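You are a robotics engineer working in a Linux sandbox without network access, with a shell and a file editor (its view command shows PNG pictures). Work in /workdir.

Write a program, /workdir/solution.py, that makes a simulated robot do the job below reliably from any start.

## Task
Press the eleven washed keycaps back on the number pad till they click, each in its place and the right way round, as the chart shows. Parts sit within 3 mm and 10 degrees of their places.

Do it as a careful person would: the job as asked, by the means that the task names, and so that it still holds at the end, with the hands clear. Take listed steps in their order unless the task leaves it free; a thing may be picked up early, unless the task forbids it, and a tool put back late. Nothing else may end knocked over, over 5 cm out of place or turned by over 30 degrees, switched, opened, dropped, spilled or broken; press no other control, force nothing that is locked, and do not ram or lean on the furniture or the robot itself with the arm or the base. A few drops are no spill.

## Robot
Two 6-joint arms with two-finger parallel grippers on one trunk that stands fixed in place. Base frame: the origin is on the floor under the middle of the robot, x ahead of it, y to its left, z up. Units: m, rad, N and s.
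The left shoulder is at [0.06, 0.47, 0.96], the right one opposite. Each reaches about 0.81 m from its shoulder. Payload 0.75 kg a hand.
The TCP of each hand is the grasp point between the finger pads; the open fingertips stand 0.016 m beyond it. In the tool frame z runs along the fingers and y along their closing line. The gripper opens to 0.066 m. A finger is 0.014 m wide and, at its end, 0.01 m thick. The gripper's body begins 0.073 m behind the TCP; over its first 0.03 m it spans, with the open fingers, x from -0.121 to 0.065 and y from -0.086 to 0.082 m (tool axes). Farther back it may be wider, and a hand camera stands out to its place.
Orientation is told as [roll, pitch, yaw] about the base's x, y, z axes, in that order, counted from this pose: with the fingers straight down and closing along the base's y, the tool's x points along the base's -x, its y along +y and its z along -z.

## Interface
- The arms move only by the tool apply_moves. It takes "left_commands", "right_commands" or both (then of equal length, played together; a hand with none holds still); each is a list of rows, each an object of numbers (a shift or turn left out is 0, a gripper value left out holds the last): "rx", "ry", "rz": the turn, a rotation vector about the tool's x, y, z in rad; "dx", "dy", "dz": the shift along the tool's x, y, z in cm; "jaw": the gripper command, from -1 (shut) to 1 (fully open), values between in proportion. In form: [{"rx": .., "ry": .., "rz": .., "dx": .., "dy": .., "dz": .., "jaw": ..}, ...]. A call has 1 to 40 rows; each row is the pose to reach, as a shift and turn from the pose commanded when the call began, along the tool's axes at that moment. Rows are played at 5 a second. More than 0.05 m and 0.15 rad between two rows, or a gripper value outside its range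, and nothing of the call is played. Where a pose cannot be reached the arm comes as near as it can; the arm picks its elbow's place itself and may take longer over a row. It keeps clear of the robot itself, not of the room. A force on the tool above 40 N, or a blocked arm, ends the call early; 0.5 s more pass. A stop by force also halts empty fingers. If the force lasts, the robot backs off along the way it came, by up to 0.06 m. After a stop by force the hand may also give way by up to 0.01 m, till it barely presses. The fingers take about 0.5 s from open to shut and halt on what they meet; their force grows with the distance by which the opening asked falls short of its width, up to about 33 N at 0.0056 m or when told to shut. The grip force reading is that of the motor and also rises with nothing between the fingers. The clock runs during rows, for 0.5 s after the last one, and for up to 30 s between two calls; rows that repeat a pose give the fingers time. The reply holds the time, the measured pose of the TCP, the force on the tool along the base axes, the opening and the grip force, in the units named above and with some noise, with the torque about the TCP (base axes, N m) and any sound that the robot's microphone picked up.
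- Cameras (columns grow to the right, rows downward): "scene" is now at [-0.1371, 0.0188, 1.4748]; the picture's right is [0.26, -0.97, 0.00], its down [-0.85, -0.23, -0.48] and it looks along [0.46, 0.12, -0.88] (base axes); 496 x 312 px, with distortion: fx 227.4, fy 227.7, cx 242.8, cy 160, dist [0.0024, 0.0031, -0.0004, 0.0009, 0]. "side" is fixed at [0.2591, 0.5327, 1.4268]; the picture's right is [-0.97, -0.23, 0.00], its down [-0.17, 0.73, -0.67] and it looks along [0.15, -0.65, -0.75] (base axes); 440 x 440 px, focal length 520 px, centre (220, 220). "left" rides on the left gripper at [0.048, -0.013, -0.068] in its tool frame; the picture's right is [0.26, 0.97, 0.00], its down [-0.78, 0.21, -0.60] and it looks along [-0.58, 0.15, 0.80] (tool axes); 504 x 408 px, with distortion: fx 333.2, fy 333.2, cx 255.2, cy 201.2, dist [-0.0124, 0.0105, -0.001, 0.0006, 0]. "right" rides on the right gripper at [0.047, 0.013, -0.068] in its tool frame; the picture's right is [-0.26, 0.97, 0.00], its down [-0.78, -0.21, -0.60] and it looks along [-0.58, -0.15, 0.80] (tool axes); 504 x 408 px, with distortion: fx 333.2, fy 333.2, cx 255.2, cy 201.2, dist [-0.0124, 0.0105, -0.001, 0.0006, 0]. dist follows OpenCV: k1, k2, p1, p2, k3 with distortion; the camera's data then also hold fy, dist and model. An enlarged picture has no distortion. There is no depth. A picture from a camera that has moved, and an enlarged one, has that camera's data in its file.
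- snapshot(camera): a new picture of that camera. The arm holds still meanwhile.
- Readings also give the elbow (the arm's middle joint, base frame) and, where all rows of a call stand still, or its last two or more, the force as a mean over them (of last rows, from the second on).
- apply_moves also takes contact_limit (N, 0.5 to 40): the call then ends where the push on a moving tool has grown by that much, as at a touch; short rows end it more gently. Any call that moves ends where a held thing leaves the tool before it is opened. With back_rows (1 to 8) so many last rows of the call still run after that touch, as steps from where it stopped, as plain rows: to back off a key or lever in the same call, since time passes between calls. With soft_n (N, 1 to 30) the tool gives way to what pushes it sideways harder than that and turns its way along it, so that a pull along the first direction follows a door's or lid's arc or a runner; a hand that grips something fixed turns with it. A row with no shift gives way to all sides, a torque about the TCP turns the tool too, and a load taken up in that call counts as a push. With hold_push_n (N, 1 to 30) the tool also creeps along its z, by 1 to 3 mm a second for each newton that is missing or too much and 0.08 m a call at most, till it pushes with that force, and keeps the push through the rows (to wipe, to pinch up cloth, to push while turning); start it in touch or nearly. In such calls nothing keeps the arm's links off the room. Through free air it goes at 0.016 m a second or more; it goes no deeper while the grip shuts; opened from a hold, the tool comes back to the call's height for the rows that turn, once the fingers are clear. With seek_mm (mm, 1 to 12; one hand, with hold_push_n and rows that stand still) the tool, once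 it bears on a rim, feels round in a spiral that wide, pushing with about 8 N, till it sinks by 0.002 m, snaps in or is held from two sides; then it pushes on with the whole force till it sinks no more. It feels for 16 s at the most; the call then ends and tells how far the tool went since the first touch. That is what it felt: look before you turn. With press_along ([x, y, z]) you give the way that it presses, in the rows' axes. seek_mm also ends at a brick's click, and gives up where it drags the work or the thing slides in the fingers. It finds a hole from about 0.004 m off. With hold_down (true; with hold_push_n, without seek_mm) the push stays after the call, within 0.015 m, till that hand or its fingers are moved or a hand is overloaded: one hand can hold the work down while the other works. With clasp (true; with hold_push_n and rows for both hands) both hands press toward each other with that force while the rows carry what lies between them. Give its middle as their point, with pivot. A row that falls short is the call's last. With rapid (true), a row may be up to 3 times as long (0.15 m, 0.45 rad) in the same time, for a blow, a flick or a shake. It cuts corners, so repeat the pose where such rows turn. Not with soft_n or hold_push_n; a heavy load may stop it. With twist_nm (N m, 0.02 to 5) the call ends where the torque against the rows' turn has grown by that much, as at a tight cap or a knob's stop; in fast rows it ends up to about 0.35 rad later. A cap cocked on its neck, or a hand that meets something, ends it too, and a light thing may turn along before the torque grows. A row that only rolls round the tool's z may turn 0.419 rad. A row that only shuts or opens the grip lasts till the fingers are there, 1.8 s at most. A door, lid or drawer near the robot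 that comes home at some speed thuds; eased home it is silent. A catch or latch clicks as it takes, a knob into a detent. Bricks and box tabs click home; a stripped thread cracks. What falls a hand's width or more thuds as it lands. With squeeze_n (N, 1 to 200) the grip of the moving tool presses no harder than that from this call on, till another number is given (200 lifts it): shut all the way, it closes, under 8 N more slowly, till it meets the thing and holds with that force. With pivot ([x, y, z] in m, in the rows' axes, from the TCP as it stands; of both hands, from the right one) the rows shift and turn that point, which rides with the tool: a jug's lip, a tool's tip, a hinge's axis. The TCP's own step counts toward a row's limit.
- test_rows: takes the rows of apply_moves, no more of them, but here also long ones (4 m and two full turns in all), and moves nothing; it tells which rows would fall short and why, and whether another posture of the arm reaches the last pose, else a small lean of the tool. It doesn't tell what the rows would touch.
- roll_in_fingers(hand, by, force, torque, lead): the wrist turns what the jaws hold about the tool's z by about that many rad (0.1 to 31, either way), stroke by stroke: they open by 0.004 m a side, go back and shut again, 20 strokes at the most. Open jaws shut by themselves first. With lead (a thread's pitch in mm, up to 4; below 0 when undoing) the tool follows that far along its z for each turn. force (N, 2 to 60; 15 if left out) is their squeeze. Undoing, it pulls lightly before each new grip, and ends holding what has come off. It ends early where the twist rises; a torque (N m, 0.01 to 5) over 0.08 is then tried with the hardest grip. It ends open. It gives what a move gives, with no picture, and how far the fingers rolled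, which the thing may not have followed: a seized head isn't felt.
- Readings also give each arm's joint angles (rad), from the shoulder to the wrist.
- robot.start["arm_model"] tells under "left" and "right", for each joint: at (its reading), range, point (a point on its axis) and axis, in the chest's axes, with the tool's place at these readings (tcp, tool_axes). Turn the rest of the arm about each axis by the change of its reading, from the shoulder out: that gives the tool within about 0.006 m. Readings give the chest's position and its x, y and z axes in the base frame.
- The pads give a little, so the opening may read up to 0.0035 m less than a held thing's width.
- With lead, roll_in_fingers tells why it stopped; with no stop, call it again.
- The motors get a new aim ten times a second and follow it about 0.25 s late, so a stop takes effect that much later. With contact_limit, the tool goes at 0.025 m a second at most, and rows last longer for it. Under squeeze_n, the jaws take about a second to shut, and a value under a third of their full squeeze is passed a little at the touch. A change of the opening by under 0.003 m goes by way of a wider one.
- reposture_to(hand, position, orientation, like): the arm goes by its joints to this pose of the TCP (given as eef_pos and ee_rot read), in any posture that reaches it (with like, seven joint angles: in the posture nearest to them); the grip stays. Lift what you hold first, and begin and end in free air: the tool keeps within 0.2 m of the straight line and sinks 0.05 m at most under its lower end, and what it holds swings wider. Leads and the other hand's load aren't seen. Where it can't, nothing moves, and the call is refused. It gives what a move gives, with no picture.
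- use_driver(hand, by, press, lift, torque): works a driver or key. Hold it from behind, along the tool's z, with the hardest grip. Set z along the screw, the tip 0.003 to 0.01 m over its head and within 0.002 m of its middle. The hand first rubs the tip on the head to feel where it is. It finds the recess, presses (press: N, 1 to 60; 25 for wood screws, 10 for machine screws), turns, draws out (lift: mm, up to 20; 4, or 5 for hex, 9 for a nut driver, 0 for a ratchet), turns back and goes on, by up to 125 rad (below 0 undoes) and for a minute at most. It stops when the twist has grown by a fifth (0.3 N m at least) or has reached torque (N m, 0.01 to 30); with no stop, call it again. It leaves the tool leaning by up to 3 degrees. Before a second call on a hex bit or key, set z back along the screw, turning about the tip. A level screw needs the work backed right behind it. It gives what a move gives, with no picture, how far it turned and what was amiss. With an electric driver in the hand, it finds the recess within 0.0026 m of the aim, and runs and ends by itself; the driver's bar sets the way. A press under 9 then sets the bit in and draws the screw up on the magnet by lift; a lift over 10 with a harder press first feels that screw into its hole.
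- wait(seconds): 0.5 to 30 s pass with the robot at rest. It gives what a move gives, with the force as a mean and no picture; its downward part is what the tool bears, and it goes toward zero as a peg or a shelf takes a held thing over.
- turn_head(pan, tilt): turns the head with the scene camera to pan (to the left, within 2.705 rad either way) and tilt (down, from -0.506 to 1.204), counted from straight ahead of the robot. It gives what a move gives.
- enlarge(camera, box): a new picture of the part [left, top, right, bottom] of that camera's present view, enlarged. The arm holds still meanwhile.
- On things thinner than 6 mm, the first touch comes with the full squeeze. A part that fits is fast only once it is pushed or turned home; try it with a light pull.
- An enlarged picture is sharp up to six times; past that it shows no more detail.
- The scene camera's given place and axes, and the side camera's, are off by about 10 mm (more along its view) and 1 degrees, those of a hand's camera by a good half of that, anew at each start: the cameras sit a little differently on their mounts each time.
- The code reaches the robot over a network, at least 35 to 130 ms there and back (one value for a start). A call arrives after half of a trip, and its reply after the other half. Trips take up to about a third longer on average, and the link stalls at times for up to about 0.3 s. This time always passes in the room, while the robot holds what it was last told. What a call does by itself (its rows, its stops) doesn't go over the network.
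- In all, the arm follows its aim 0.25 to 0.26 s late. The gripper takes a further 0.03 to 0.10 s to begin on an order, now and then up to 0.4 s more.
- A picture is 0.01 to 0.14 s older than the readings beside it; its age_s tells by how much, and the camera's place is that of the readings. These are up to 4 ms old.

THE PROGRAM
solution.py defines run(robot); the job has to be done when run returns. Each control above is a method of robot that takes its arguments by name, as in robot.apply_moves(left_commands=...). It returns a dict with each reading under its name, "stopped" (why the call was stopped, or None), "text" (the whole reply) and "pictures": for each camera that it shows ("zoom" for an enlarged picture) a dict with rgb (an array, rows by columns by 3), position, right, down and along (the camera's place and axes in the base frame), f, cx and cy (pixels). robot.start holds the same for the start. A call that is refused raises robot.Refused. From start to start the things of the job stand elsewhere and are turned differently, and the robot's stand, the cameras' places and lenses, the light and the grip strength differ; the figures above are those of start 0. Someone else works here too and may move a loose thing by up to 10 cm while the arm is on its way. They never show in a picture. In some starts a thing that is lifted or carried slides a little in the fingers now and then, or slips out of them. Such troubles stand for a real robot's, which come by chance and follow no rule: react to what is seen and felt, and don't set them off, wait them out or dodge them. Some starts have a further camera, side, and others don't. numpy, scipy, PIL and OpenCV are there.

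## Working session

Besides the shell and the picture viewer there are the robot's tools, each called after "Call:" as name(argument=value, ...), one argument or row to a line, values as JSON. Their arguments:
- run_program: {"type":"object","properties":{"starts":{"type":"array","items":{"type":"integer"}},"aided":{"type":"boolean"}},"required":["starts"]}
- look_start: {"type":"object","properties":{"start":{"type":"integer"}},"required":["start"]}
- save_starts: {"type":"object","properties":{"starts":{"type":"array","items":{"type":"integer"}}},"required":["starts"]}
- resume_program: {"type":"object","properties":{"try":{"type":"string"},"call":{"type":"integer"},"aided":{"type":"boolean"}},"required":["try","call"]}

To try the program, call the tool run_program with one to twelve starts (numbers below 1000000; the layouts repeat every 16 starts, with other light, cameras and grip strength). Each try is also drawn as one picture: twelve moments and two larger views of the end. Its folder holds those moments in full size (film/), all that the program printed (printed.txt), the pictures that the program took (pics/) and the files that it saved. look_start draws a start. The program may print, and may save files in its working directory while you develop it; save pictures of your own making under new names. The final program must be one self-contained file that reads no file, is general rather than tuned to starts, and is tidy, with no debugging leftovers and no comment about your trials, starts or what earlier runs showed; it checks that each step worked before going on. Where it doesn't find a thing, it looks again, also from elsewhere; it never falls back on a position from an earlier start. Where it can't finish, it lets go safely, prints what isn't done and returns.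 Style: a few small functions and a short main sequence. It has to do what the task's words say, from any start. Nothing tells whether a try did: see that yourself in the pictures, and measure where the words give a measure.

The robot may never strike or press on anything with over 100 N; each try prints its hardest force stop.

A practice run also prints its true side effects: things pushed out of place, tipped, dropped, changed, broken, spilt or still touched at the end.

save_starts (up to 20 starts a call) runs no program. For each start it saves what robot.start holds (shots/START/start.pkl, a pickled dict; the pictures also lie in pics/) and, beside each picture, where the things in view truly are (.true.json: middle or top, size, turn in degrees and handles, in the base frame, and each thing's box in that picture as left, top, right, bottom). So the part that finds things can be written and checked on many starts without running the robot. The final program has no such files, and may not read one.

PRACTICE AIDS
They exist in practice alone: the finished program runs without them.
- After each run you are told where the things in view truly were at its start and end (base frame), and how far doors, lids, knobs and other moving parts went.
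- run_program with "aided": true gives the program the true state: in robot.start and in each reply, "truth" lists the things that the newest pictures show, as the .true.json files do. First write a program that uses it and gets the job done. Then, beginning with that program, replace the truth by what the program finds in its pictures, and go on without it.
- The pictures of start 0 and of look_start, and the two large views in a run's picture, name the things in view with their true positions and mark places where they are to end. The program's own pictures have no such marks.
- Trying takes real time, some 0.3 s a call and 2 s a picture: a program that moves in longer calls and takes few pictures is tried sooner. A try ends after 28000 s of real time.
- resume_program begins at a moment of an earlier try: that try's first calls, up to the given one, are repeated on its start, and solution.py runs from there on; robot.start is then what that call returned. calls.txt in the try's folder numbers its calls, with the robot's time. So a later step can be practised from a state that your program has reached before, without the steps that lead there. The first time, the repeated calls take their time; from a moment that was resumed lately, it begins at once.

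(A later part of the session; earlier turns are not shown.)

```bash
cd /workdir && cat src/80_skills.py src/90_main.py
```

```text
# ---------------------------------------------------------------- handling

def sighted(world, name, pose):
    if pose is None:
        world.lose(name)
        raise Setback('it is not where it was')
    return pose


def close_on_cap(arm):
    """Grips lightly: a hard grip would shoot the cap out by its sloping sides."""
    arm.grip(0, SQUEEZE)
    for _ in range(4):
        width = arm.width
        arm.play([arm.command])
        if width - arm.width < .3:
            break


def above(pose, rise):
    """A pose on the way down to a grip, from which the camera has the cap in sight."""
    return shift(0, 0, rise / 2) @ pose @ shift(0, 0, -rise / 2)


def pick(world, name):
    (_, arm, hold, gap), direct = plan(world, name)
    width = span(name, hold) + gap
    make_room(world, arm)
    travel(world, arm, above(world.pose(name) @ hold, 42), width=width + 10)
    cap = sighted(world, name, see_cap(world, arm, name))
    arm.lower_to(shift(0, 0, DEPTH + 7) @ cap @ hold, width)
    cap = sighted(world, name, see_cap(world, arm, name))
    world.failures.append(cap @ hold)
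    for last in (False, False, True):
        if not arm.settle(cap @ hold, 1.5, .8):
            raise Setback('the fingers do not get down beside the cap')
        close_on_cap(arm)
        arm.holding, arm.held, arm.direct = name, inv(arm.pose) @ cap, False
        world.known.discard(name)
        see_held(arm)
        if abs((inv(arm.held) - hold)[2, 3]) < 1.4 or last:
            break
        cap = level((arm.pose @ arm.held)[:3, 3], yaw_of(arm.pose @ arm.held))
        world.put(name, cap)
        arm.holding = None
        arm.grip(width)
    arm.direct = direct
    world.failures.pop()


def retrieve(world, name):
    """Takes up a cap that lies askew."""
    holds, planned = pinches(world, name), world.askew[name]
    if not holds:
        raise Setback('out of reach')
    _, arm, hold, gap = holds[0]
    pose = planned @ hold
    world.failures.append(pose)
    world.state[world.slots[name]] = 0, *pose[:2, 3]
    make_room(world, arm)
    travel(world, arm, above(pose, 42), width=span(name, hold) + 22)
    for rise, wider in ((22, 12), (8, 0)):
        if not (see_askew_again(world, arm, name, world.askew[name]) and alike(world.askew[name], planned)):
            raise Setback('it does not lie as it did')
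        _, _, hold, gap = pinch(world, name, pose[:3, :3])
        pose = world.askew[name] @ hold
        arm.lower_to(above(pose, rise), span(name, hold) + gap + wider)
    arm.settle(pose, 1.5, .7)
    close_on_cap(arm)
    arm.holding, arm.held, arm.direct = name, inv(arm.pose) @ world.askew[name], False
    world.lose(name)
    arm.move(shift(0, 0, 16) @ arm.pose, pace=8)
    world.failures.clear()


def let_go(arm):
    arm.grip(arm.width + 5)
    arm.holding = None
    arm.move(shift(0, 0, 22) @ arm.pose, pace=10)


def put_down(world, arm):
    """Stands the held cap on the bench."""
    there = resting_place(world, arm)
    goal = there @ inv(arm.held)
    travel(world, arm, shift(0, 0, 10) @ goal, 42)
    arm.settle(goal, 3, 1.5)
    world.put(arm.holding, there)
    if tilt_of(there) > .3:
        world.lose(arm.holding)
    let_go(arm)


def over_seat(world, arm, pad, rise=0):
    """The hand's pose from which to let its cap go: with the cap level, or as nearly as the arm can."""
    foot = shift(0, 0, -CAP_HEIGHT)
    goal = pad @ shift(*SEATS[arm.holding]) @ shift(0, 0, release_height(world, arm.holding, inv(arm.held)) + rise)
    for tilt in sorted(product(np.radians([0, 3, -3, 6, -6, 10, -10]), repeat=2), key=norm):
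        pose = goal @ foot @ twist([*tilt, 0, 0, 0, 0]) @ inv(arm.held @ foot)
        if arm.posture(pose) is not None:
            return pose
    raise Setback('out of reach')


def aim(world, arm):
    """Looks at the held cap and at the pad, and gives the pad's pose."""
    see_held(arm)
    view = look_at_pad(world, arm)
    view.hide(arm.in_camera @ arm.held, cap_corners(arm.holding) * 1.05)
    world.nudge('pad')
    return sighted(world, 'pad', see_pad(world, arm, view))


def set_on_stem(world, arm):
    """Lets the held cap go close over its stem."""
    name, arm.direct = arm.holding, False
    travel(world, arm, over_seat(world, arm, world.pose('pad'), 16), 42)
    pad = aim(world, arm)
    if release_height(world, name, inv(arm.held)) > 12:
        raise Setback('the cap sits too deep between the fingers')
    for rise in (10, 5):
        arm.lower_to(over_seat(world, arm, pad, rise))
    pad = aim(world, arm)
    for slack in (1, 1.2, 1.4, 1.6):
        arm.settle(over_seat(world, arm, pad), .9 * slack, 1.8)
        pad = aim(world, arm)
        foot = arm.held @ shift(0, 0, -CAP_HEIGHT)
        miss = untwist(inv(over_seat(world, arm, pad) @ foot) @ arm.pose @ foot)
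        if norm(miss[3:5]) < 1.3 * slack and miss[5] < 2.5 * slack and norm(miss[:3]) < .08 * slack:
            world.lose(name, world.seat(name))
            world.seated.add(name)
            return let_go(arm)
    raise Setback('the cap does not come to rest over its stem')


def see_on_stem(world, arm, name):
    """The cap's pose in the room if it lies on its stem, about level and the right way round, else None."""
    view = look_at_pad(world, arm)
    view.hide(world.expect(arm, 'pad')[0] @ shift(*SEATS[name]) @ shift(0, 0, 2), cap_corners(name))
    world.nudge('pad')
    seat = sighted(world, 'pad', see_pad(world, arm, view)) @ shift(*SEATS[name])
    view = arm.look(rectangle(seat, (18, 18)))
    likeness, pose = locate_cap(view, name, inv(arm.camera) @ seat @ shift(0, 0, 1))
    miss = untwist(inv(seat) @ arm.camera @ pose)
    good = likeness > .92 and norm(miss[3:5]) < 2.5 and miss[5] < 3.5 and norm(miss[:2]) < .12 and abs(miss[2]) < .155
    return seat @ twist(miss) if good else None


def pressing(world, name):
    """How best to bring the fingertips onto a cap that lies on its stem: (arm, hold)."""
    seat, holds = world.seat(name) @ shift(0, 0, 1), []
    for cost, arm, hold, gap in options(world, (0, 45)):
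        hold = shift(0, 0, DEPTH) @ hold
        change = (arm.pose - seat @ hold)[:3]
        holds.append(Option(min(cost, 3 + cost / 4) + norm(change) / 20 + norm(change[:, :3]), arm, hold))
    for _, arm, hold, _ in ranked(world, name, holds, seat):
        return arm, hold
    raise Setback('out of reach')


def press(world, name):
    """Presses a cap that lies on its stem with the shut fingertips, harder and harder till it clicks."""
    arm, hold = pressing(world, name)
    make_room(world, arm)
    travel(world, arm, world.seat(name) @ shift(0, 0, 22) @ hold, 42, 46)
    cap = see_on_stem(world, arm, name)
    if cap is None:
        world.lose(name, world.seat(name))
        raise Setback('the cap does not lie on its stem')
    seat, clicks = world.seat(name), arm.clicks
    top = level(cap[:3, 3], yaw_of(seat)) @ hold
    arm.settle(shift(0, 0, 4.5) @ top, 1.2, 2.5, width=0)
    for force in (4, 10, 16, 22):
        if arm.clicks == clicks:
            arm.push(top, force)
    arm.move(shift(0, 0, 22) @ top)
    if arm.clicks == clicks and sum(arm.clicks for arm in world.arms) <= len(world.clicked):
        world.failures.append(top)
        raise Setback('the cap does not click')
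    world.clicked.add(name)
    world.failures.clear()


# ---------------------------------------------------------------- the job

ORDER = '0.456827913'
STEPS = 40


def find_on_pad(world, name, turn):
    """Looks for a cap on its own stem, then askew anywhere on the pad; tells whether it is found."""
    middle, last = carry(world.pose('pad'), PAD_MIDDLE), world.pose(name)[:3, 3]
    arm = nearest_arm(world, middle)
    if not view_from(world, arm, middle, 190, turn):
        return False
    if see_on_stem(world, arm, name) is not None:
        world.seated.add(name)
        return True
    points = list(carry(world.pose('pad'), PAD_MIDDLE + list(product((-31, 0, 31), (-46, -15, 15, 46), [-4]))))
    points += [np.r_[last[:2], points[0][2]]] * on_pad(world, last, 0)
    return spot_askew(world, arm, name, sorted(points, key=lambda point: norm((point - last)[:2])))


def look_for(world, name):
    """Finds a cap that has gone from where it was, beginning nearby."""
    last = world.pose(name)[:3, 3]
    if not (on_pad(world, last, 10) and find_on_pad(world, name, 0) or find_on_bench(world, name, last[:2], 100)
            or find_on_pad(world, name, 1.2) or find_on_bench(world, name, last[:2], 400)
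            or find_on_pad(world, name, -1.2)):
        raise Missing('the cap is nowhere to be seen')


def advance(world, name):
    """Takes the next step with a cap, whatever state things are in."""
    arm = next((arm for arm in world.arms if arm.holding), None)
    if 'pad' not in world.known:
        find_pad(world)
    elif arm and arm.direct:
        set_on_stem(world, arm)
    elif arm:
        put_down(world, arm)
    elif name in world.seated:
        press(world, name)
    elif name in world.known:
        pick(world, name)
    elif name in world.askew:
        retrieve(world, name)
    else:
        look_for(world, name)


def attempt(world, step, *arguments):
    """Takes a step; after a setback it gets the hands clear. Gives the setback, or None."""
    try:
        return step(world, *arguments)
    except Setback as setback:
        print(f'{step.__name__}{arguments}: {setback}')
        for arm in world.arms * 2:
            with suppress(Setback):
                draw_back(world, arm)
        return setback


def survey(world):
    for arm in world.arms:
        arm.reset(arm.reach(parking(arm)))
    find_pad(world)
    for arm in sorted(world.arms, key=lambda arm: norm((arm.pose - world.pose('pad'))[:3, 3])):
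        calibrate(world, arm)
    find_caps(world)


def fit_cap_on(world, name):
    """Works on a cap till it has clicked, can't be found, or has taken too many steps."""
    for _ in range(STEPS):
        if name in world.clicked or isinstance(attempt(world, advance, name), Missing):
            break


def withdraw(world, arm):
    if arm.holding:
        put_down(world, arm)
    park(world, arm)


def run(robot):
    world = World([Arm(robot, side) for side in ('left', 'right')])
    if any(attempt(world, survey) is None for _ in range(3)):
        for name in ORDER * 2:
            fit_cap_on(world, name)
    for arm in world.arms:
        any(attempt(world, withdraw, arm) is None for _ in range(3))
    print('Not pressed on:', ' '.join(name for name in CAPS if name not in world.clicked) or 'none')
```

```bash
cd /workdir && cat src/50_world.py src/55_moving.py src/60_looking.py
```

```text
# ---------------------------------------------------------------- what is where

DECK_FRONT, DECK_TOP = 180., 845.
USUAL_BENCH, SWITCH_TOP, STEM_TOP = 760., -11.5, -7.3


class World:
    """A Kalman filter over the arms' errors, the bench's height and the places of the things on it.

    A cap is `known` while it stands on the bench, `seated` once it is on its stem, and then `clicked`.
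    One that has fallen and lies in any other way is `askew`.
    """

    def __init__(self, arms):
        self.arms = arms
        self.slots = {name: slice(25 + 3 * n, 28 + 3 * n) for n, name in enumerate(['pad'] + CAPS)}
        self.state = np.zeros(25 + 3 * len(self.slots))
        self.state[24] = USUAL_BENCH
        errors = np.r_[np.radians([1.5, 1, 1, 2.5, 2, 2.5, .4, .4, .4]), 1, .5, .5]
        self.doubt = np.diag(np.r_[errors, errors, 30, np.ones(3 * len(self.slots))] ** 2)
        self.last = {}
        for n, arm in enumerate(arms):
            arm.errors = self.state[12 * n:12 * n + 12]
            self.last[arm] = arm.angles
        self.known, self.seated, self.clicked = set(), set(), set()
        self.askew, self.places, self.failures = {}, [], []

    @property
    def bench(self):
        return self.state[24]

    def pose(self, name):
        yaw, x, y = self.state[self.slots[name]]
        return level((x, y, self.bench + (PAD_HEIGHT if name == 'pad' else CAP_HEIGHT)), yaw)

    def seat(self, name):
        return self.pose('pad') @ shift(*SEATS[name])

    def put(self, name, pose):
        """Starts afresh with a thing at about this pose."""
        slot = self.slots[name]
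        self.state[slot] = yaw_of(pose), *pose[:2, 3]
        self.doubt[slot], self.doubt[:, slot] = 0, 0
        self.doubt[slot, slot] = np.diag([.2, 15, 15]) ** 2
        self.known.add(name)
        self.places += list(rectangle(pose @ shift(*PAD_MIDDLE), PAD_HALF)[:, :2]) if name == 'pad' else [pose[:2, 3]]

    def lose(self, name, last=None):
        """Notes that a thing has to be looked for, first where it was last."""
        if last is not None:
            self.state[self.slots[name]] = 0, *last[:2, 3]
        self.known.discard(name)
        self.seated.discard(name)
        self.askew.pop(name, None)

    def nudge(self, name):
        """Allows for a thing having been pushed a little."""
        slot = self.slots[name]
        self.doubt[slot, slot] += np.diag([.02, 2, 2]) ** 2

    def expect(self, arm, name):
        """A thing's pose in the camera's frame, its covariance, and how it depends on the state."""
        first = 12 * self.arms.index(arm)
        joints = range(first, first + 6)
        self.doubt[joints, joints] += (.002 * np.abs(arm.angles - self.last[arm]).max()) ** 2
        self.last[arm] = arm.angles
        pose, camera = self.pose(name), arm.camera
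        effect = np.zeros((6, len(self.state)))
        effect[:, joints] = -adjoint(inv(pose)) @ arm.chain(arm.angles + arm.errors[:6])[1]
        effect[:, first + 6:first + 12] = -adjoint(inv(pose) @ camera @ arm.in_camera)
        effect[5, 24] = 1
        effect[2:5, self.slots[name]] = np.block([[1, np.zeros(2)], [np.zeros((2, 1)), pose[:2, :2].T]])
        return inv(camera) @ pose, effect @ self.doubt @ effect.T + spread(.2, .3), effect

    def learn(self, expected, pose, doubt):
        guess, prior, effect = expected
        gain = self.doubt @ effect.T @ inv(prior)
        self.state += gain @ untwist(inv(guess) @ pose)
        self.doubt -= gain @ (prior - doubt) @ gain.T

    def blocks(self):
        """Level boxes around all that is on the bench: {name: (pose of the top, half size)}."""
        blocks = {name: (self.pose(name), half_size(name) + 2.5) for name in self.known}
        if 'pad' in self.known:
            pad = self.pose('pad')
            blocks['pad'] = pad @ shift(*PAD_MIDDLE[:2], SWITCH_TOP), PAD_HALF + 2.5
            for name, (x, y, _) in SEATS.items():
                if name in FIXED or name in self.seated:
                    blocks[name] = pad @ shift(x, y, 0), half_size(name) - .5
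                else:
                    blocks[name, 'stem'] = pad @ shift(x, y, STEM_TOP), np.full(2, 3.5)
        for name, pose in self.askew.items():
            corners = carry(pose, cap_corners(name))
            blocks[name] = shift(*corners.mean(0)[:2], corners[:, 2].max()), np.ptp(corners, axis=0)[:2] / 2
        return blocks

    def heights(self, points, ignore=()):
        """How far points lie above the things on the bench and the robot's deck."""
        tops = np.where(points[:, 0] < DECK_FRONT, DECK_TOP, -np.inf)
        low, high = points.min(0), points.max(0)
        for name, (top, half) in self.blocks().items():
            if name not in ignore and norm((top[:3, 3].clip(low, high) - top[:3, 3])[:2]) < norm(half):
                over = (np.abs((points - top[:3, 3]) @ top[:3, :2]) < half).all(1)
                tops[over] = np.maximum(tops[over], top[2, 3])
        return points[:, 2] - tops

    def trespass(self, points):
        """How deep points reach into what may stand around the caps: the chart behind, parts at the sides."""
        if not self.places:
            return 0
        low, high = np.min(self.places, 0), np.max(self.places, 0)
        x, y, z = (points - (0, 0, self.bench)).T
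        behind = np.minimum(x - high[0] - 25 - z / 2, 285 - z)
        beside = np.minimum(np.maximum(low[1] - y, y - high[1]) - 60, 88 - z)
        return max(0, behind.max()) + max(0, beside.max()) / 3


def surprise(expected, pose):
    """By how many standard deviations a pose differs from the expected one."""
    change = untwist(inv(expected[0]) @ pose)
    return np.sqrt(change @ np.linalg.solve(expected[1], change))


# ---------------------------------------------------------------- getting about

BODY = np.array(list(product(np.linspace(-124, 62, 8), np.linspace(-86, 86, 7), (-89, -119))))


def clash(world, pose, width, margin=0., ignore=()):
    """A cost for how badly the hand is in the way of things at this pose."""
    points = carry(pose, np.vstack([BODY, finger_points(width)]))
    deep = margin - world.heights(points, ignore).min()
    low = world.bench + 40 - points[:len(BODY), 2].min()
    return (6 + min(deep, 20) if deep > 0 else 0) + .3 * world.trespass(points) + .1 * max(low, 0)


def travel(world, arm, goal, height=50, width=None):
    """Goes up, across and down to `goal`, as low as is clear of everything."""
    routes = []
    for lift in (0, 15, 35, 60, 100, 150):
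        ends = [arm.posture(at_height(pose, world.bench + height + lift)) for pose in (arm.pose, goal)]
        if any(angles is None for angles in ends):
            continue
        poses = [arm.tips(angles) for angles in arm.line(*ends, 20)]
        cost = max(clash(world, pose, max(arm.width, width or 0), 7) for pose in poses)
        routes.append((cost + lift / 200, ends))
        if cost < .1:
            break
    if not routes:
        raise Setback('out of reach')
    postures = [arm.angles] + min(routes, key=lambda route: route[0])[1] + [arm.reach(goal)]
    arm.follow([angles for last, angles in zip(postures, postures[1:]) if np.abs(angles - last).max() > .002],
               width=width)


def parking(arm):
    return hand((280, arm.outward * 420, 1000), 0)


def park(world, arm):
    if norm((arm.pose - parking(arm))[:3, 3]) > 40:
        travel(world, arm, parking(arm))


def make_room(world, arm):
    for other in world.arms:
        if other is not arm:
            park(world, other)


def bearing(arm, point):
    return np.arctan2(*(point - arm.points[0])[1::-1])


def view_from(world, arm, point, distance, turn=0., leans=(.15, -.1, -.3, -.5)):
    """Takes the hand's camera to about that distance from a point; tells whether it could."""
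    for farther, part, lean in product((1, 1.3, 1.7), (1, .5, 0), leans):
        back = distance * farther
        pose = hand(point, bearing(arm, point) + turn * part, lean) @ shift(.34 * back - 45, 0, 84 - .94 * back)
        angles = arm.posture(pose)
        if angles is not None and angles[2] > .55 and clash(world, pose, OPEN, 25) < 1:
            make_room(world, arm)
            travel(world, arm, pose, width=None if arm.holding else OPEN)
            return True
    return False


def nearest_arm(world, point):
    """The arm that is busy with a cap, else the one that is best placed for this point."""
    return min(world.arms, key=lambda arm: (
        not arm.holding, norm(point - arm.points[1]) + .15 * norm(point - arm.pose[:3, 3])))


def draw_back(world, arm):
    """Lifts a hand that has met with a setback, and takes note if its cap is gone."""
    stopped = arm.stopped
    if arm.holding and (arm.width < EMPTY or 'left the tool' in str(stopped)):
        world.lose(arm.holding, arm.pose)
        arm.holding = None
    for height in (50, 30):
        angles = arm.posture(at_height(arm.pose, world.bench + height))
        if angles is not None and (stopped or arm.pose[2, 3] < world.bench + height - 10):
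            arm.follow([angles])
            break
    if stopped or np.abs(arm.command - arm.angles).max() > .08:
        arm.reset(arm.angles)


# ---------------------------------------------------------------- looking

def measure(world, arm, name, fit, start):
    """Fits a thing from `start` and, if fit(...) accepts it, learns from that. Gives its pose in the room."""
    for _ in range(2):
        expected = world.expect(arm, name)
        result = fit(expected[0], expected[1], start)
        if result is not None and surprise(expected, result[0]) < 5:
            world.learn(expected, *result)
            return arm.camera @ result[0]
        result = fit(start, spread(4, 8), start)
        if result is None or tilt_of(arm.camera @ result[0]) > .2:
            return None
        start = result[0]
        world.put(name, arm.camera @ start)
    return None


def measure_pad(world, arm, view, start, least):
    """As measure, where at least that many of the pad's marks, and most of those in sight, must agree."""
    def fit(guess, doubt, start):
        pose, doubt, seen = fit_pad(view, world.seated, guess, doubt, start)
        good = sum(likeness > .75 for likeness in seen.values())
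        return (pose, doubt) if good >= max(least, .7 * len(seen)) else None

    return measure(world, arm, 'pad', fit, start)


def measure_cap(world, arm, view, name, start):
    def fit(guess, doubt, start):
        pose, doubt, likeness = fit_cap(view, name, guess, doubt, start)
        return (pose, doubt) if likeness > .95 else None

    return measure(world, arm, name, fit, start)


def look_at_pad(world, arm):
    return arm.look(rectangle(world.pose('pad') @ shift(*PAD_MIDDLE), PAD_HALF + 2))


def see_pad(world, arm, view, reaches=(0, 6, 45)):
    """The pad's pose if it is about where it is expected, else None."""
    for reach in reaches:
        start = world.expect(arm, 'pad')[0]
        if reach:
            start = search_pad(view, start, reach, world.seated, range(-reach, reach + 1, 2))[1]
        pose = measure_pad(world, arm, view, start, 3 + reach // 15)
        if pose is not None:
            return pose
    return None


def see_cap(world, arm, name):
    """A cap's pose if it stands about where it is expected, else None."""
    view = arm.look(rectangle(world.pose(name), (20, 20)))
    found = search_caps(view, world.expect(arm, name)[0], 16, [name], range(-20, 21, 5), 30)
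    return measure_cap(world, arm, view, name, found[0][2]) if found else None


def locate_cap(view, name, guess, reach=9):
    """A cap's pose near `guess`, which may be off by a tilt as well: (likeness, pose)."""
    pose, _, likeness = fit_cap(view, name, guess, spread(5, 1.5))
    best = likeness, pose
    for tilt in ((0, 0), (.2, 0), (-.2, 0), (0, .2), (0, -.2), (.45, 0), (-.45, 0), (0, .45), (0, -.45)):
        if best[0] > .98:
            break
        for _, _, pose in search_caps(view, guess @ twist([*tilt, 0, 0, 0, 0]), reach, [name], range(-24, 25, 8), 30)[:1]:
            for _ in range(2):
                pose, _, likeness = fit_cap(view, name, guess, spread(15, 3), pose)
            best = max(best, (likeness, pose), key=lambda trial: trial[0])
    return best


def see_held(arm):
    """Notes how the cap sits between the fingers, and raises if it isn't seen there."""
    view = arm.look(rectangle(arm.pose @ arm.held, (14, 14)))
    likeness, pose = locate_cap(view, arm.holding, arm.in_camera @ arm.held)
    held = inv(arm.in_camera) @ pose
    if likeness < .88 or abs(held[1, 3]) > 3.5 or norm((held - arm.held)[:3, 3]) > 8:
        raise Setback('the cap is not seen to sit between the fingers')
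    arm.held = held


def identify(view, names, rough):
    """Which of these legends lies at a rough pose: (likeness, name, pose)."""
    trials = sorted((trial for name in names for trial in search_caps(view, rough, 1.5, [name], ALL_ROUND, 28)[:1]),
                    key=lambda trial: -trial[0])
    fits = [(name, *fit_cap(view, name, start, spread([1, 1, 8], [3, 3, 1.5]))) for _, name, start in trials[:3]]
    return max(((likeness, name, pose) for name, pose, _, likeness in fits), key=lambda fit: fit[0], default=(0, '', rough))


def spot_caps(world, arm, point):
    """Looks around a point of the bench and notes the caps that stand there. Gives the picture."""
    view = arm.look(rectangle(shift(*point), (85, 85)))
    names = [name for name in CAPS if name not in {*world.seated, *world.askew, arm.holding}]
    for _, _, rough in search_caps(view, inv(arm.camera) @ shift(*point), 105, names, ALL_ROUND, 20, .66)[:8]:
        likeness, name, pose = identify(view, names, rough)
        if likeness > .95 and not on_pad(world, (arm.camera @ pose)[:3, 3], 0):
            if name not in world.known:
                world.put(name, arm.camera @ pose)
            measure_cap(world, arm, view, name, pose)
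    return view


def stations(world, around, reach):
    """Takes a camera over the bench, from `around` outward and then again from other sides; yields (arm, point)."""
    far = np.max(world.places, 0)[0] + 130
    for turn, offset in ((0, 0), (.7, 65)):
        points = [np.r_[around + step, world.bench + CAP_HEIGHT]
                  for step in product(np.arange(-390, 391, 130) + offset, repeat=2) if norm(step) < reach]
        points = [point for point in points if DECK_FRONT < point[0] < far]
        while points:
            point = points.pop(np.argmin([norm(point[:2] - around) + .5 * min(
                norm((point - arm.pose[:3, 3])[:2]) for arm in world.arms) for point in points]))
            arm = nearest_arm(world, point)
            if view_from(world, arm, point, 270, turn):
                yield arm, point


def find_caps(world):
    """Looks over the bench around the pad till all caps are found."""
    for arm, point in stations(world, carry(world.pose('pad'), PAD_MIDDLE)[:2], 400):
        spot_caps(world, arm, point)
        if world.known.issuperset(CAPS):
            break


def on_pad(world, point, margin):
    return all(np.abs(carry(inv(world.pose('pad')), point) - PAD_MIDDLE)[:2] < PAD_HALF + margin)


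def alike(pose, other):
    return pose[:3, 2] @ other[:3, 2] > .9


def see_askew(world, arm, name, point, reach, before=()):
    """Looks near a point for a cap that lies in any way, and notes it; tells whether it is there."""
    def favour(pose):
        buried = world.heights(carry(camera @ pose, filling(name)), ['pad', name]) < 0
        return .15 * any(alike(pose, start) for start in starts) - buried.mean()

    view, camera = arm.look(rectangle(shift(*point), (reach + half_size(name)[0] + 10,) * 2)), arm.camera
    starts = [inv(camera) @ pose for pose in before]
    likeness, pose = fit_askew(view, name, inv(camera) @ shift(*point), reach, favour, starts)
    world.askew.pop(name, None)
    if likeness > .68:
        world.askew[name] = camera @ pose
    return likeness > .68


def see_askew_again(world, arm, name, before):
    middle = carry(before, CAP_MIDDLE)
    if on_pad(world, middle, 15):
        world.nudge('pad')
        see_pad(world, arm, look_at_pad(world, arm), (0, 6))
    return see_askew(world, arm, name, middle, 8, [before])


def make_sure(world, arm, name):
    """Looks from close by for the legend or the socket of what seems to be a cap; tells whether it shows."""
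    seen = world.askew[name]
    middle = carry(seen, CAP_MIDDLE)
    along = (np.arctan2(seen[1, 2], seen[0, 2]) - bearing(arm, middle) + np.pi / 2) % np.pi - np.pi / 2
    for turn in along - np.sign(along) * np.array([0, np.pi / 2, np.pi]):
        view_from(world, arm, middle, 140, turn, (-.4, -.25))
        if see_askew_again(world, arm, name, seen):
            if abs(unit((inv(world.askew[name]) @ arm.camera)[:3, 3])[2]) > .4:
                return True
    world.askew.pop(name, None)
    return False


def spot_askew(world, arm, name, points):
    """Looks at each point for a cap that lies askew; tells whether it is found."""
    home = arm.pose
    for point in points:
        if see_askew(world, arm, name, point, 16):
            if make_sure(world, arm, name):
                return True
            travel(world, arm, home)
    return False


def find_on_bench(world, name, around, reach):
    """Looks over the bench for a cap, upright or askew; tells whether it is found."""
    for arm, point in stations(world, around, reach):
        view = spot_caps(world, arm, point)
        if name in world.known:
            return True
        plane = shift(*point[:2], world.bench + 8)
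        blobs = [carry(plane, blob) for blob in search_blobs(view, inv(arm.camera) @ plane, 84)]
        if spot_askew(world, arm, name, [blob for blob in blobs if world.heights(blob[None])[0] > 0][:4]):
            return True
    return False


def spot_pad(world, arm, point):
    """Looks around a point for the pad, at any height that the bench may have; tells whether it is there."""
    steps = np.sqrt(world.doubt[24, 24]) * 3 // 20
    pose = shift(*point)
    for reach in (130, 25):
        view = arm.look(rectangle(pose, (reach + 50, reach + 50)))
        camera = arm.camera
        ray = (pose - camera)[:3, 3] / (pose - camera)[2, 3]
        planes = [inv(camera) @ shift(*pose[:3, 3] + ray * (point[2] + 20 * step - pose[2, 3]))
                  for step in np.arange(-steps, steps + 1)]
        _, start = max((search_pad(view, plane, reach, world.seated, range(0, 360, 3)) for plane in planes),
                       key=lambda trial: trial[0])
        pose = camera @ start
    start, _, seen = fit_pad(view, world.seated, start, spread(4, 15))
    if sum(likeness > .75 for likeness in seen.values()) < 9:
        return False
    world.put('pad', camera @ start)
    return measure_pad(world, arm, view, start, 9) is not None


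def find_pad(world):
    """Looks for the pad from high above the bench: around its last place, or in front of the robot."""
    around = carry(world.pose('pad'), PAD_MIDDLE)[:2] if world.places else (430, 0)
    world.known.discard('pad')
    for turn, step in product((0, .8), ((0, 0), (-90, 0), (90, 0), (0, 130), (0, -130), (0, 260), (0, -260))):
        point = np.r_[np.add(around, step), world.bench + PAD_HEIGHT]
        arm = nearest_arm(world, point)
        if view_from(world, arm, point, 360, turn) and spot_pad(world, arm, point):
            return
    world.known.discard('pad')
    raise Missing('the pad is nowhere to be seen')


def find_fingers(world, arm):
    """Measures where the fingers are in the camera; the brightest of several pictures shows them on a light ground."""
    views = {}
    for aside, looks in ((130, ((66, -.7), (66, 0), (42, 0), (42, .7))), (105, ((66, .7), (66, 0), (42, 0), (42, -.7)))):
        view_from(world, arm, world.pose('pad')[:3, 3] + (-30, arm.outward * aside, 0), 240)
        home = arm.pose
        for width, turn in looks:
            pose = home @ twist([0, 0, turn, 0, 0, 0])
            arm.move(home if arm.posture(pose) is None else pose, width=width)
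            view = arm.look()
            if width in views:
                view.gray = np.maximum(view.gray, views[width][0].gray)
            views[width] = view, arm.width
        pose, contrast = fit_fingers(list(views.values()), arm.in_camera)
        if contrast > .21:
            break
    arm.in_camera = pose


def calibrate(world, arm):
    """Learns the arm's errors from pictures of the pad."""
    find_fingers(world, arm)
    for distance, turn in ((210, 0), (170, 1.2), (140, -1.2)):
        if view_from(world, arm, carry(world.pose('pad'), PAD_MIDDLE), distance, turn):
            if see_pad(world, arm, look_at_pad(world, arm), (45,)) is None:
                find_pad(world)
```

```bash
cd /workdir && cat dev/q11.py dev/hooks.py dev/watch.py dev/x12.py dev/build.sh; diff out/src_v5/70_planning.py src/70_planning.py
```

```text
"""plans pinches for made-up states, with the world of a snapshot"""
import sys,time; sys.path.insert(0,'/workdir/dev'); from rq import *
G={'__name__':'x'}; exec(open('solution.py').read(),G); globals().update({k:v for k,v in G.items() if k not in('load','calls','__name__')})
class Rb:
    truth={}
w=restore(Rb(),'023_start28',499); pad=w.pose('pad')
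def state(c,rx,yaw=0): return w.seat('6')@shift(*c)@twist([0,0,np.radians(yaw),0,0,0])@twist([np.radians(rx),0,0,0,0,0])@shift(*-CAP_MIDDLE)
for lab,S in (('sunk41',state((0,-9,-6),41)),('t14',state((0,-10,-4),14)),('t100',state((0,-12,-4),100)),('t98diag',state((3,-11,-5),98,35)),('t140',state((0,-9,-6),140)),('t180',state((0,-10,-5),180)),('bench side',state((100,0,-21),100)),('bench flip',state((100,0,-23),180))):
    w.askew={'6':S}; w.failures=[]; print(lab)
    for k in range(3):
        t=time.time(); o=pinches(w,'6')[0]; print('   ',pfmt(w,'6',o),'%.1fs'%(time.time()-t)); w.failures.append(S@o.hold)
        if 'bench' in lab: break
# ---- development only
import pickle,time,traceback
np.set_printoptions(precision=2,suppress=True,linewidth=220)
NAMES=dict(zip('0123456789.','zero one two three four five six seven eight nine point'.split()),pad='number')
BEGUN=time.time(); WALL=[2700]
class TimeUp(Exception): pass
class Spy:
    def __init__(s,robot):
        s.robot=robot; s.start=robot.start; s.Refused=robot.Refused; s.log=[]; s.truth={}; s.note(robot.start)
    def note(s,r):
        for t in r.get('truth') or []: s.truth[t['name'].split()[0]]=t
    def __getattr__(s,name):
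        def call(**k):
            if time.time()-BEGUN>WALL[0] and type(s.robot).__name__!='Fake': raise TimeUp
            r=getattr(s.robot,name)(**k); s.note(r); s.log.append((name,k,r)); return r
        return call
    def true(s,name):
        t=s.truth[NAMES[name]]; T=level(np.array(t['centre'])*[1e3,1e3,0]+[0,0,t['foot_top_z'][1]*1e3],np.radians(t['yaw']))
        return T@shift(-9.5,-3,0) if name=='pad' else T
    def save(s):
        pickle.dump((s.start,s.log),open('log.pkl','wb'))
job=run
def run(robot):
    spy=Spy(robot)
    try: main(spy)
    except TimeUp: print('wall clock guard')
    except Exception: traceback.print_exc(); print(traceback.format_exc())
    finally: spy.save(); print('calls',len(spy.log),'pictures',sum(n=='enlarge' for n,_,_ in spy.log),'cpu',round(time.process_time()))
def now(): return next((r['t'] for n,k,r in R.log[::-1] if 't' in r),0)
def say(*a): print('%4.0f'%now(),'#%d'%len(R.log),*a)
def tr(name):
    t=R.truth.get(NAMES[name])
    if not t or NAMES['pad'] not in R.truth: return ''
    return 'T%s t%d'%(carry(inv(R.true('pad')@shift(*SEATS[name])),np.array(t['centre'])*1e3).round().astype(int),t['tilt'])
def fmt(T): return 'xyz %s rot %s'%(T[:3,3].round(1),np.degrees(untwist(T)[:3]).round(0))
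def hfmt(h):
    lean=np.arcsin(h[2,0]); low=carry(h,finger_points(17,[0]))[:,2].min()
    return 'yaw %.0f lean %.0f roll %.0f xy %s low %.1f'%(np.degrees(wrapped(yaw_of(h)+np.pi)),np.degrees(lean),np.degrees(np.arcsin(h[2,1])),h[:2,3].round(1),low)
def watch(name,show):
    f=globals()[name]
    def g(*a,**k):
        r=f(*a,**k); show(r,*a,**k); return r
    g.__name__=name; globals()[name]=g
COUNT=[0]; LOUD=[False]
_lt=Arm.lower_to
def lt(s,*a,**k): COUNT[0]+=1; return _lt(s,*a,**k)
Arm.lower_to=lt
_wi=World.__init__
def wi(s,*a):
    global W; W=s; _wi(s,*a)
World.__init__=wi
def n(): c=COUNT[0]; COUNT[0]=0; return 'n%d'%c
def holder(): return next(a for a in W.arms if a.holding)
def loud(*a):
    if LOUD[0]: say(*a)
watch('plan',lambda r,w,name: loud('==',name,r[0].arm.side,'cost %.1f'%r[0].cost,hfmt(r[0].hold)[:18],'at',w.pose(name)[:2,3].round(),'' if r[1] else 'RELAY'))
watch('pick',lambda r,w,name: loud('  held',hfmt(inv(holder().held)),'w %.1f'%holder().width,n()))
_lg=let_go
def let_go(arm):
    name=arm.holding; loud('  let go',hfmt(inv(arm.held)),'from',fmt(inv(W.seat(name))@arm.pose@arm.held),'elbow %.2f'%arm.angles[2],n()); _lg(arm)
watch('see_on_stem',lambda r,w,arm,name: loud('  lies',r is not None and fmt(inv(w.seat(name))@r),tr(name)))
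watch('press',lambda r,w,name: say('click',name))
watch('find_pad',lambda r,w: loud('pad',w.pose('pad')[:3,3]))
watch('calibrate',lambda r,w,a: loud(a.side,'fingers',a.in_camera[:3,3],'errors',np.degrees(a.errors[:6]),'bench %.1f'%w.bench))
watch('find_caps',lambda r,w: say('surveyed, missing',sorted(set(CAPS)-w.known)))
def lie(w,name):
    if name in w.askew: return 'askew %s t%.0f'%(carry(inv(w.seat(name))@w.askew[name],CAP_MIDDLE).round().astype(int),np.degrees(tilt_of(w.askew[name])))
    return 'seated' if name in w.seated else 'upright'
watch('look_for',lambda r,w,name: loud('  found',name,lie(w,name),tr(name)))
def pfmt(w,name,o):
    p=w.askew[name]@o.hold
    return '%s gap %d cost %.1f firm %.1f axis %s %s z %.1f'%(o.arm.side[0],o.gap,o.cost,firmness(name,o.hold),o.hold[:3,1].round(1),hfmt(inv(w.pose('pad'))@p).split(' xy')[0],p[2,3]-w.pose('pad')[2,3])
watch('pinches',lambda r,w,name: r and loud('  pinch',pfmt(w,name,r[0])))
watch('retrieve',lambda r,w,name: loud('  lifted w %.1f'%holder().width,tr(name)))
watch('resting_place',lambda r,w,arm: tilt_of(r)>.3 and say('  put down at tilt %.0f'%np.degrees(tilt_of(r))))
_at=attempt
def attempt(world,step,*a):
    r=_at(world,step,*a)
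    if r: say('  ^',tr(a[0]) if a and a[0] in CAPS else '')
    if 'resumed' not in vars(R): SNAP[len(R.log)]=snapshot_state()
    return r
SNAP={}
def snapshot_state():
    return pickle.dumps(({k:v for k,v in vars(W).items() if k not in ('arms','last')},[{k:v for k,v in vars(a).items() if k!='robot'} for a in W.arms],R.truth))
def restore(robot,run,call):
    start,snap=pickle.load(open(f'/workdir/runs/{run}/snap.pkl','rb')); state,arms,truth=pickle.loads(snap[call])
    robot.start=start; robot.truth={**truth,**robot.truth}
    A=[Arm(robot,v['side']) for v in arms]
    for a,v in zip(A,arms): vars(a).update(v)
    w=World(A); vars(w).update(state)
    for n,a in enumerate(A): a.errors=w.state[12*n:12*n+12]
    return w
def main(robot):
    global R; R=robot
    try: job(robot)
    finally: pickle.dump((robot.start,SNAP),open('snap.pkl','wb'))
# deliberate drops, to practise the recovery
_sos=set_on_stem; DROPPED=set(); RNG=[]
def set_on_stem(world,arm):
    name=arm.holding
    if not RNG: RNG.append(np.random.default_rng(int(abs(R.start['left_eef_pos'][1])*1e5)))
    rng=RNG[0]
    if name in DROPPED or len(DROPPED)>=NDROPS or rng.random()>.75: return _sos(world,arm)
    DROPPED.add(name); arm.direct=False; kind=rng.choice(['seat','seat','way'])
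    goal=over_seat(world,arm,world.pose('pad'),rng.uniform(6,16)); a=rng.uniform(0,6.3); r=rng.uniform(3,8)
    if kind=='seat': goal=shift(r*np.cos(a),r*np.sin(a),0)@goal
    else: goal=frame(goal[:3,:3],goal[:3,3]+rng.uniform(.15,.8)*(arm.pose-goal)[:3,3]*(1,1,0))@twist([*rng.uniform(-.5,.5,2)*(.5,1),0,0,0,0])
    if arm.posture(goal) is None or clash(world,goal,25,4)>3: return _sos(world,arm)
    travel(world,arm,goal,42); arm.holding=None; arm.grip(40); world.lose(name,arm.pose); say('DROP',name,kind)
    raise Setback('dropped')
NDROPS=7
#!/bin/sh
# build.sh extra files...
cd /workdir; cat src/[1-9]*.py dev/hooks.py "$@" > solution.py
5,6c5,6
< RELAY, MOST_ROLL = 4., .3
< Option = namedtuple('Option', 'cost arm hold')
---
> RELAY, ROLLS = 4., (0, .17, -.17, .33, -.33)
> Option = namedtuple('Option', 'cost arm hold gap', defaults=[9])
31,33c31,34
<     failed = sum(norm((failure - pose)[:3, 3]) < 12 and norm((failure - pose)[:3, :3]) < .4 for failure in world.failures)
<     return (10 * tight.clip(0).sum() + 2 * max(0, 1 - angles[2]) + 3 * failed
<             + clash(world, pose, span(name, option.hold) + 9, ignore=[name]))
---
>     failed = np.sum([(abs(failure[:3, 1] @ pose[:3, 1]) > .93, norm((failure - pose)[:3, :3]) < .4)
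>                      for failure in world.failures if norm((failure - pose)[:3, 3]) < 15])
>     return (10 * tight.clip(0).sum() + 2 * max(0, 1 - angles[2]) + 2 * failed
>             + clash(world, pose, span(name, option.hold) + option.gap, ignore=[name]))
72a74,82
> def firmness(name, hold):
>     """By how many mm a cap can slide out of a hold before the fingers come to a steep face or an edge."""
>     x, y, z = carry(inv(hold), filling(name)).T
>     slides = np.arange(9)
>     between = (np.abs(x) < TIP - 1) & (z < -slides[:, None])
>     widths = np.where(between, y, -99).max(1) - np.where(between, y, 99).min(1)
>     return (np.clip(1 - (widths[0] - widths - .4 * slides) / 2, 0, 1) * (widths > 4))[1:].sum()
> 
> 
74c84
<     """How a hand that is turned so best closes on a cap that lies askew: (cost, hold)."""
---
>     """How a hand that is turned so best closes on a cap that lies askew, as an option without an arm."""
76,78c86,88
<     body = carry(cap, filling(name))
<     low, high = (body @ turn).min(0), (body @ turn).max(0)
<     fingers = np.vstack([finger_points(high[1] - low[1] + gap, (0, 5, 12)) for gap in (0, 9)])
---
>     body = carry(cap, cap_corners(name)) @ turn
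>     steps = np.array([[(aside, 0, depth) for depth in np.arange(5, -12, -.75)] for aside in (0, -3, 3, -6, 6)])
>     places = ((body.min(0) + body.max(0)) / 2 + steps) @ turn.T
80,86c90,99
<     for aside in (0, -3, 3, -6, 6):
<         pose = frame(turn, turn @ ((low + high) / 2 + (aside, 0, 4)))
<         tips = carry(pose, fingers)
<         pose[2, 3] += max(0, .6 - world.heights(tips, [name]).min(), world.bench + 2.5 - tips[:, 2].min())
<         x, _, z = carry(inv(pose), body).T
<         trials.append((2 / (np.mean((np.abs(x) < TIP) & (z < 0)) ** .5 + .02), inv(cap) @ pose))
<     return min(trials, key=lambda trial: trial[0])
---
>     for gap, cost in ((9, 0), (5, 1.5)):
>         fingers = np.vstack([finger_points(np.ptp(body[:, 1]) + part * gap, (0, 6)) for part in (0, 1)])
>         tips = places[:, :, None] + fingers @ turn.T
>         room = np.minimum(world.heights(tips.reshape(-1, 3), [name]).reshape(tips.shape[:3]),
>                           tips[..., 2] - world.bench - 2).min(2)
>         for row, clear in zip(places, room > .3):
>             hold = inv(cap) @ frame(turn, row[clear.argmax() if clear.any() else -1])
>             off_middle = abs(carry(inv(hold), CAP_MIDDLE)[0])
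>             trials.append(Option(cost + off_middle / 6 + 60 / (firmness(name, hold) + 1), None, hold, gap))
>     return min(trials, key=lambda trial: trial.cost)
92,98c105,114
<     for axis, (lean, cost) in product(np.vstack([cap[:3, :3].T, -cap[:3, :3].T]), LEANS.items()):
<         slope = np.arcsin(axis[2].clip(-1, 1))
<         for roll in {0, slope.clip(-MOST_ROLL, MOST_ROLL).round(1)} if abs(slope) < 1 else ():
<             turn = hand((0, 0, 0), np.arctan2(-axis[0], axis[1]))[:3, :3] @ rotation((-roll, 0, 0)) @ rotation((0, np.radians(lean), 0))
<             grip, hold = pinch(world, name, turn)
<             rest = min(toppling(name, hand((0, 0, 0), 0, np.radians(lean)) @ inv(hold)) for lean in LEANS)
<             found += [Option(cost / 2 + 3 * abs(roll) + 8 * abs(slope - roll) + grip + rest / 2, arm, hold) for arm in world.arms]
---
>     lines = [axis for axis in cap[:3, :3].T if abs(axis[2]) < .85]
>     lines += list(world.pose('pad')[:3, :2].T) * on_pad(world, cap[:3, 3], 15)
>     for line, side, roll, (lean, cost) in product(lines, (1, -1), ROLLS, LEANS.items()):
>         turn = (hand((0, 0, 0), np.arctan2(-side * line[0], side * line[1]))[:3, :3]
>                 @ rotation((roll, 0, 0)) @ rotation((0, np.radians(lean), 0)))
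>         option = pinch(world, name, turn)
>         skew = np.arccos(np.abs(option.hold[:3, 1]).max().clip(0, 1))
>         rest = min(toppling(name, hand((0, 0, 0), 0, np.radians(lean)) @ inv(option.hold)) for lean in LEANS)
>         cost = option.cost + cost / 2 + 3 * abs(roll) + 6 * skew + rest / 2
>         found += [option._replace(cost=cost, arm=arm) for arm in world.arms]
```

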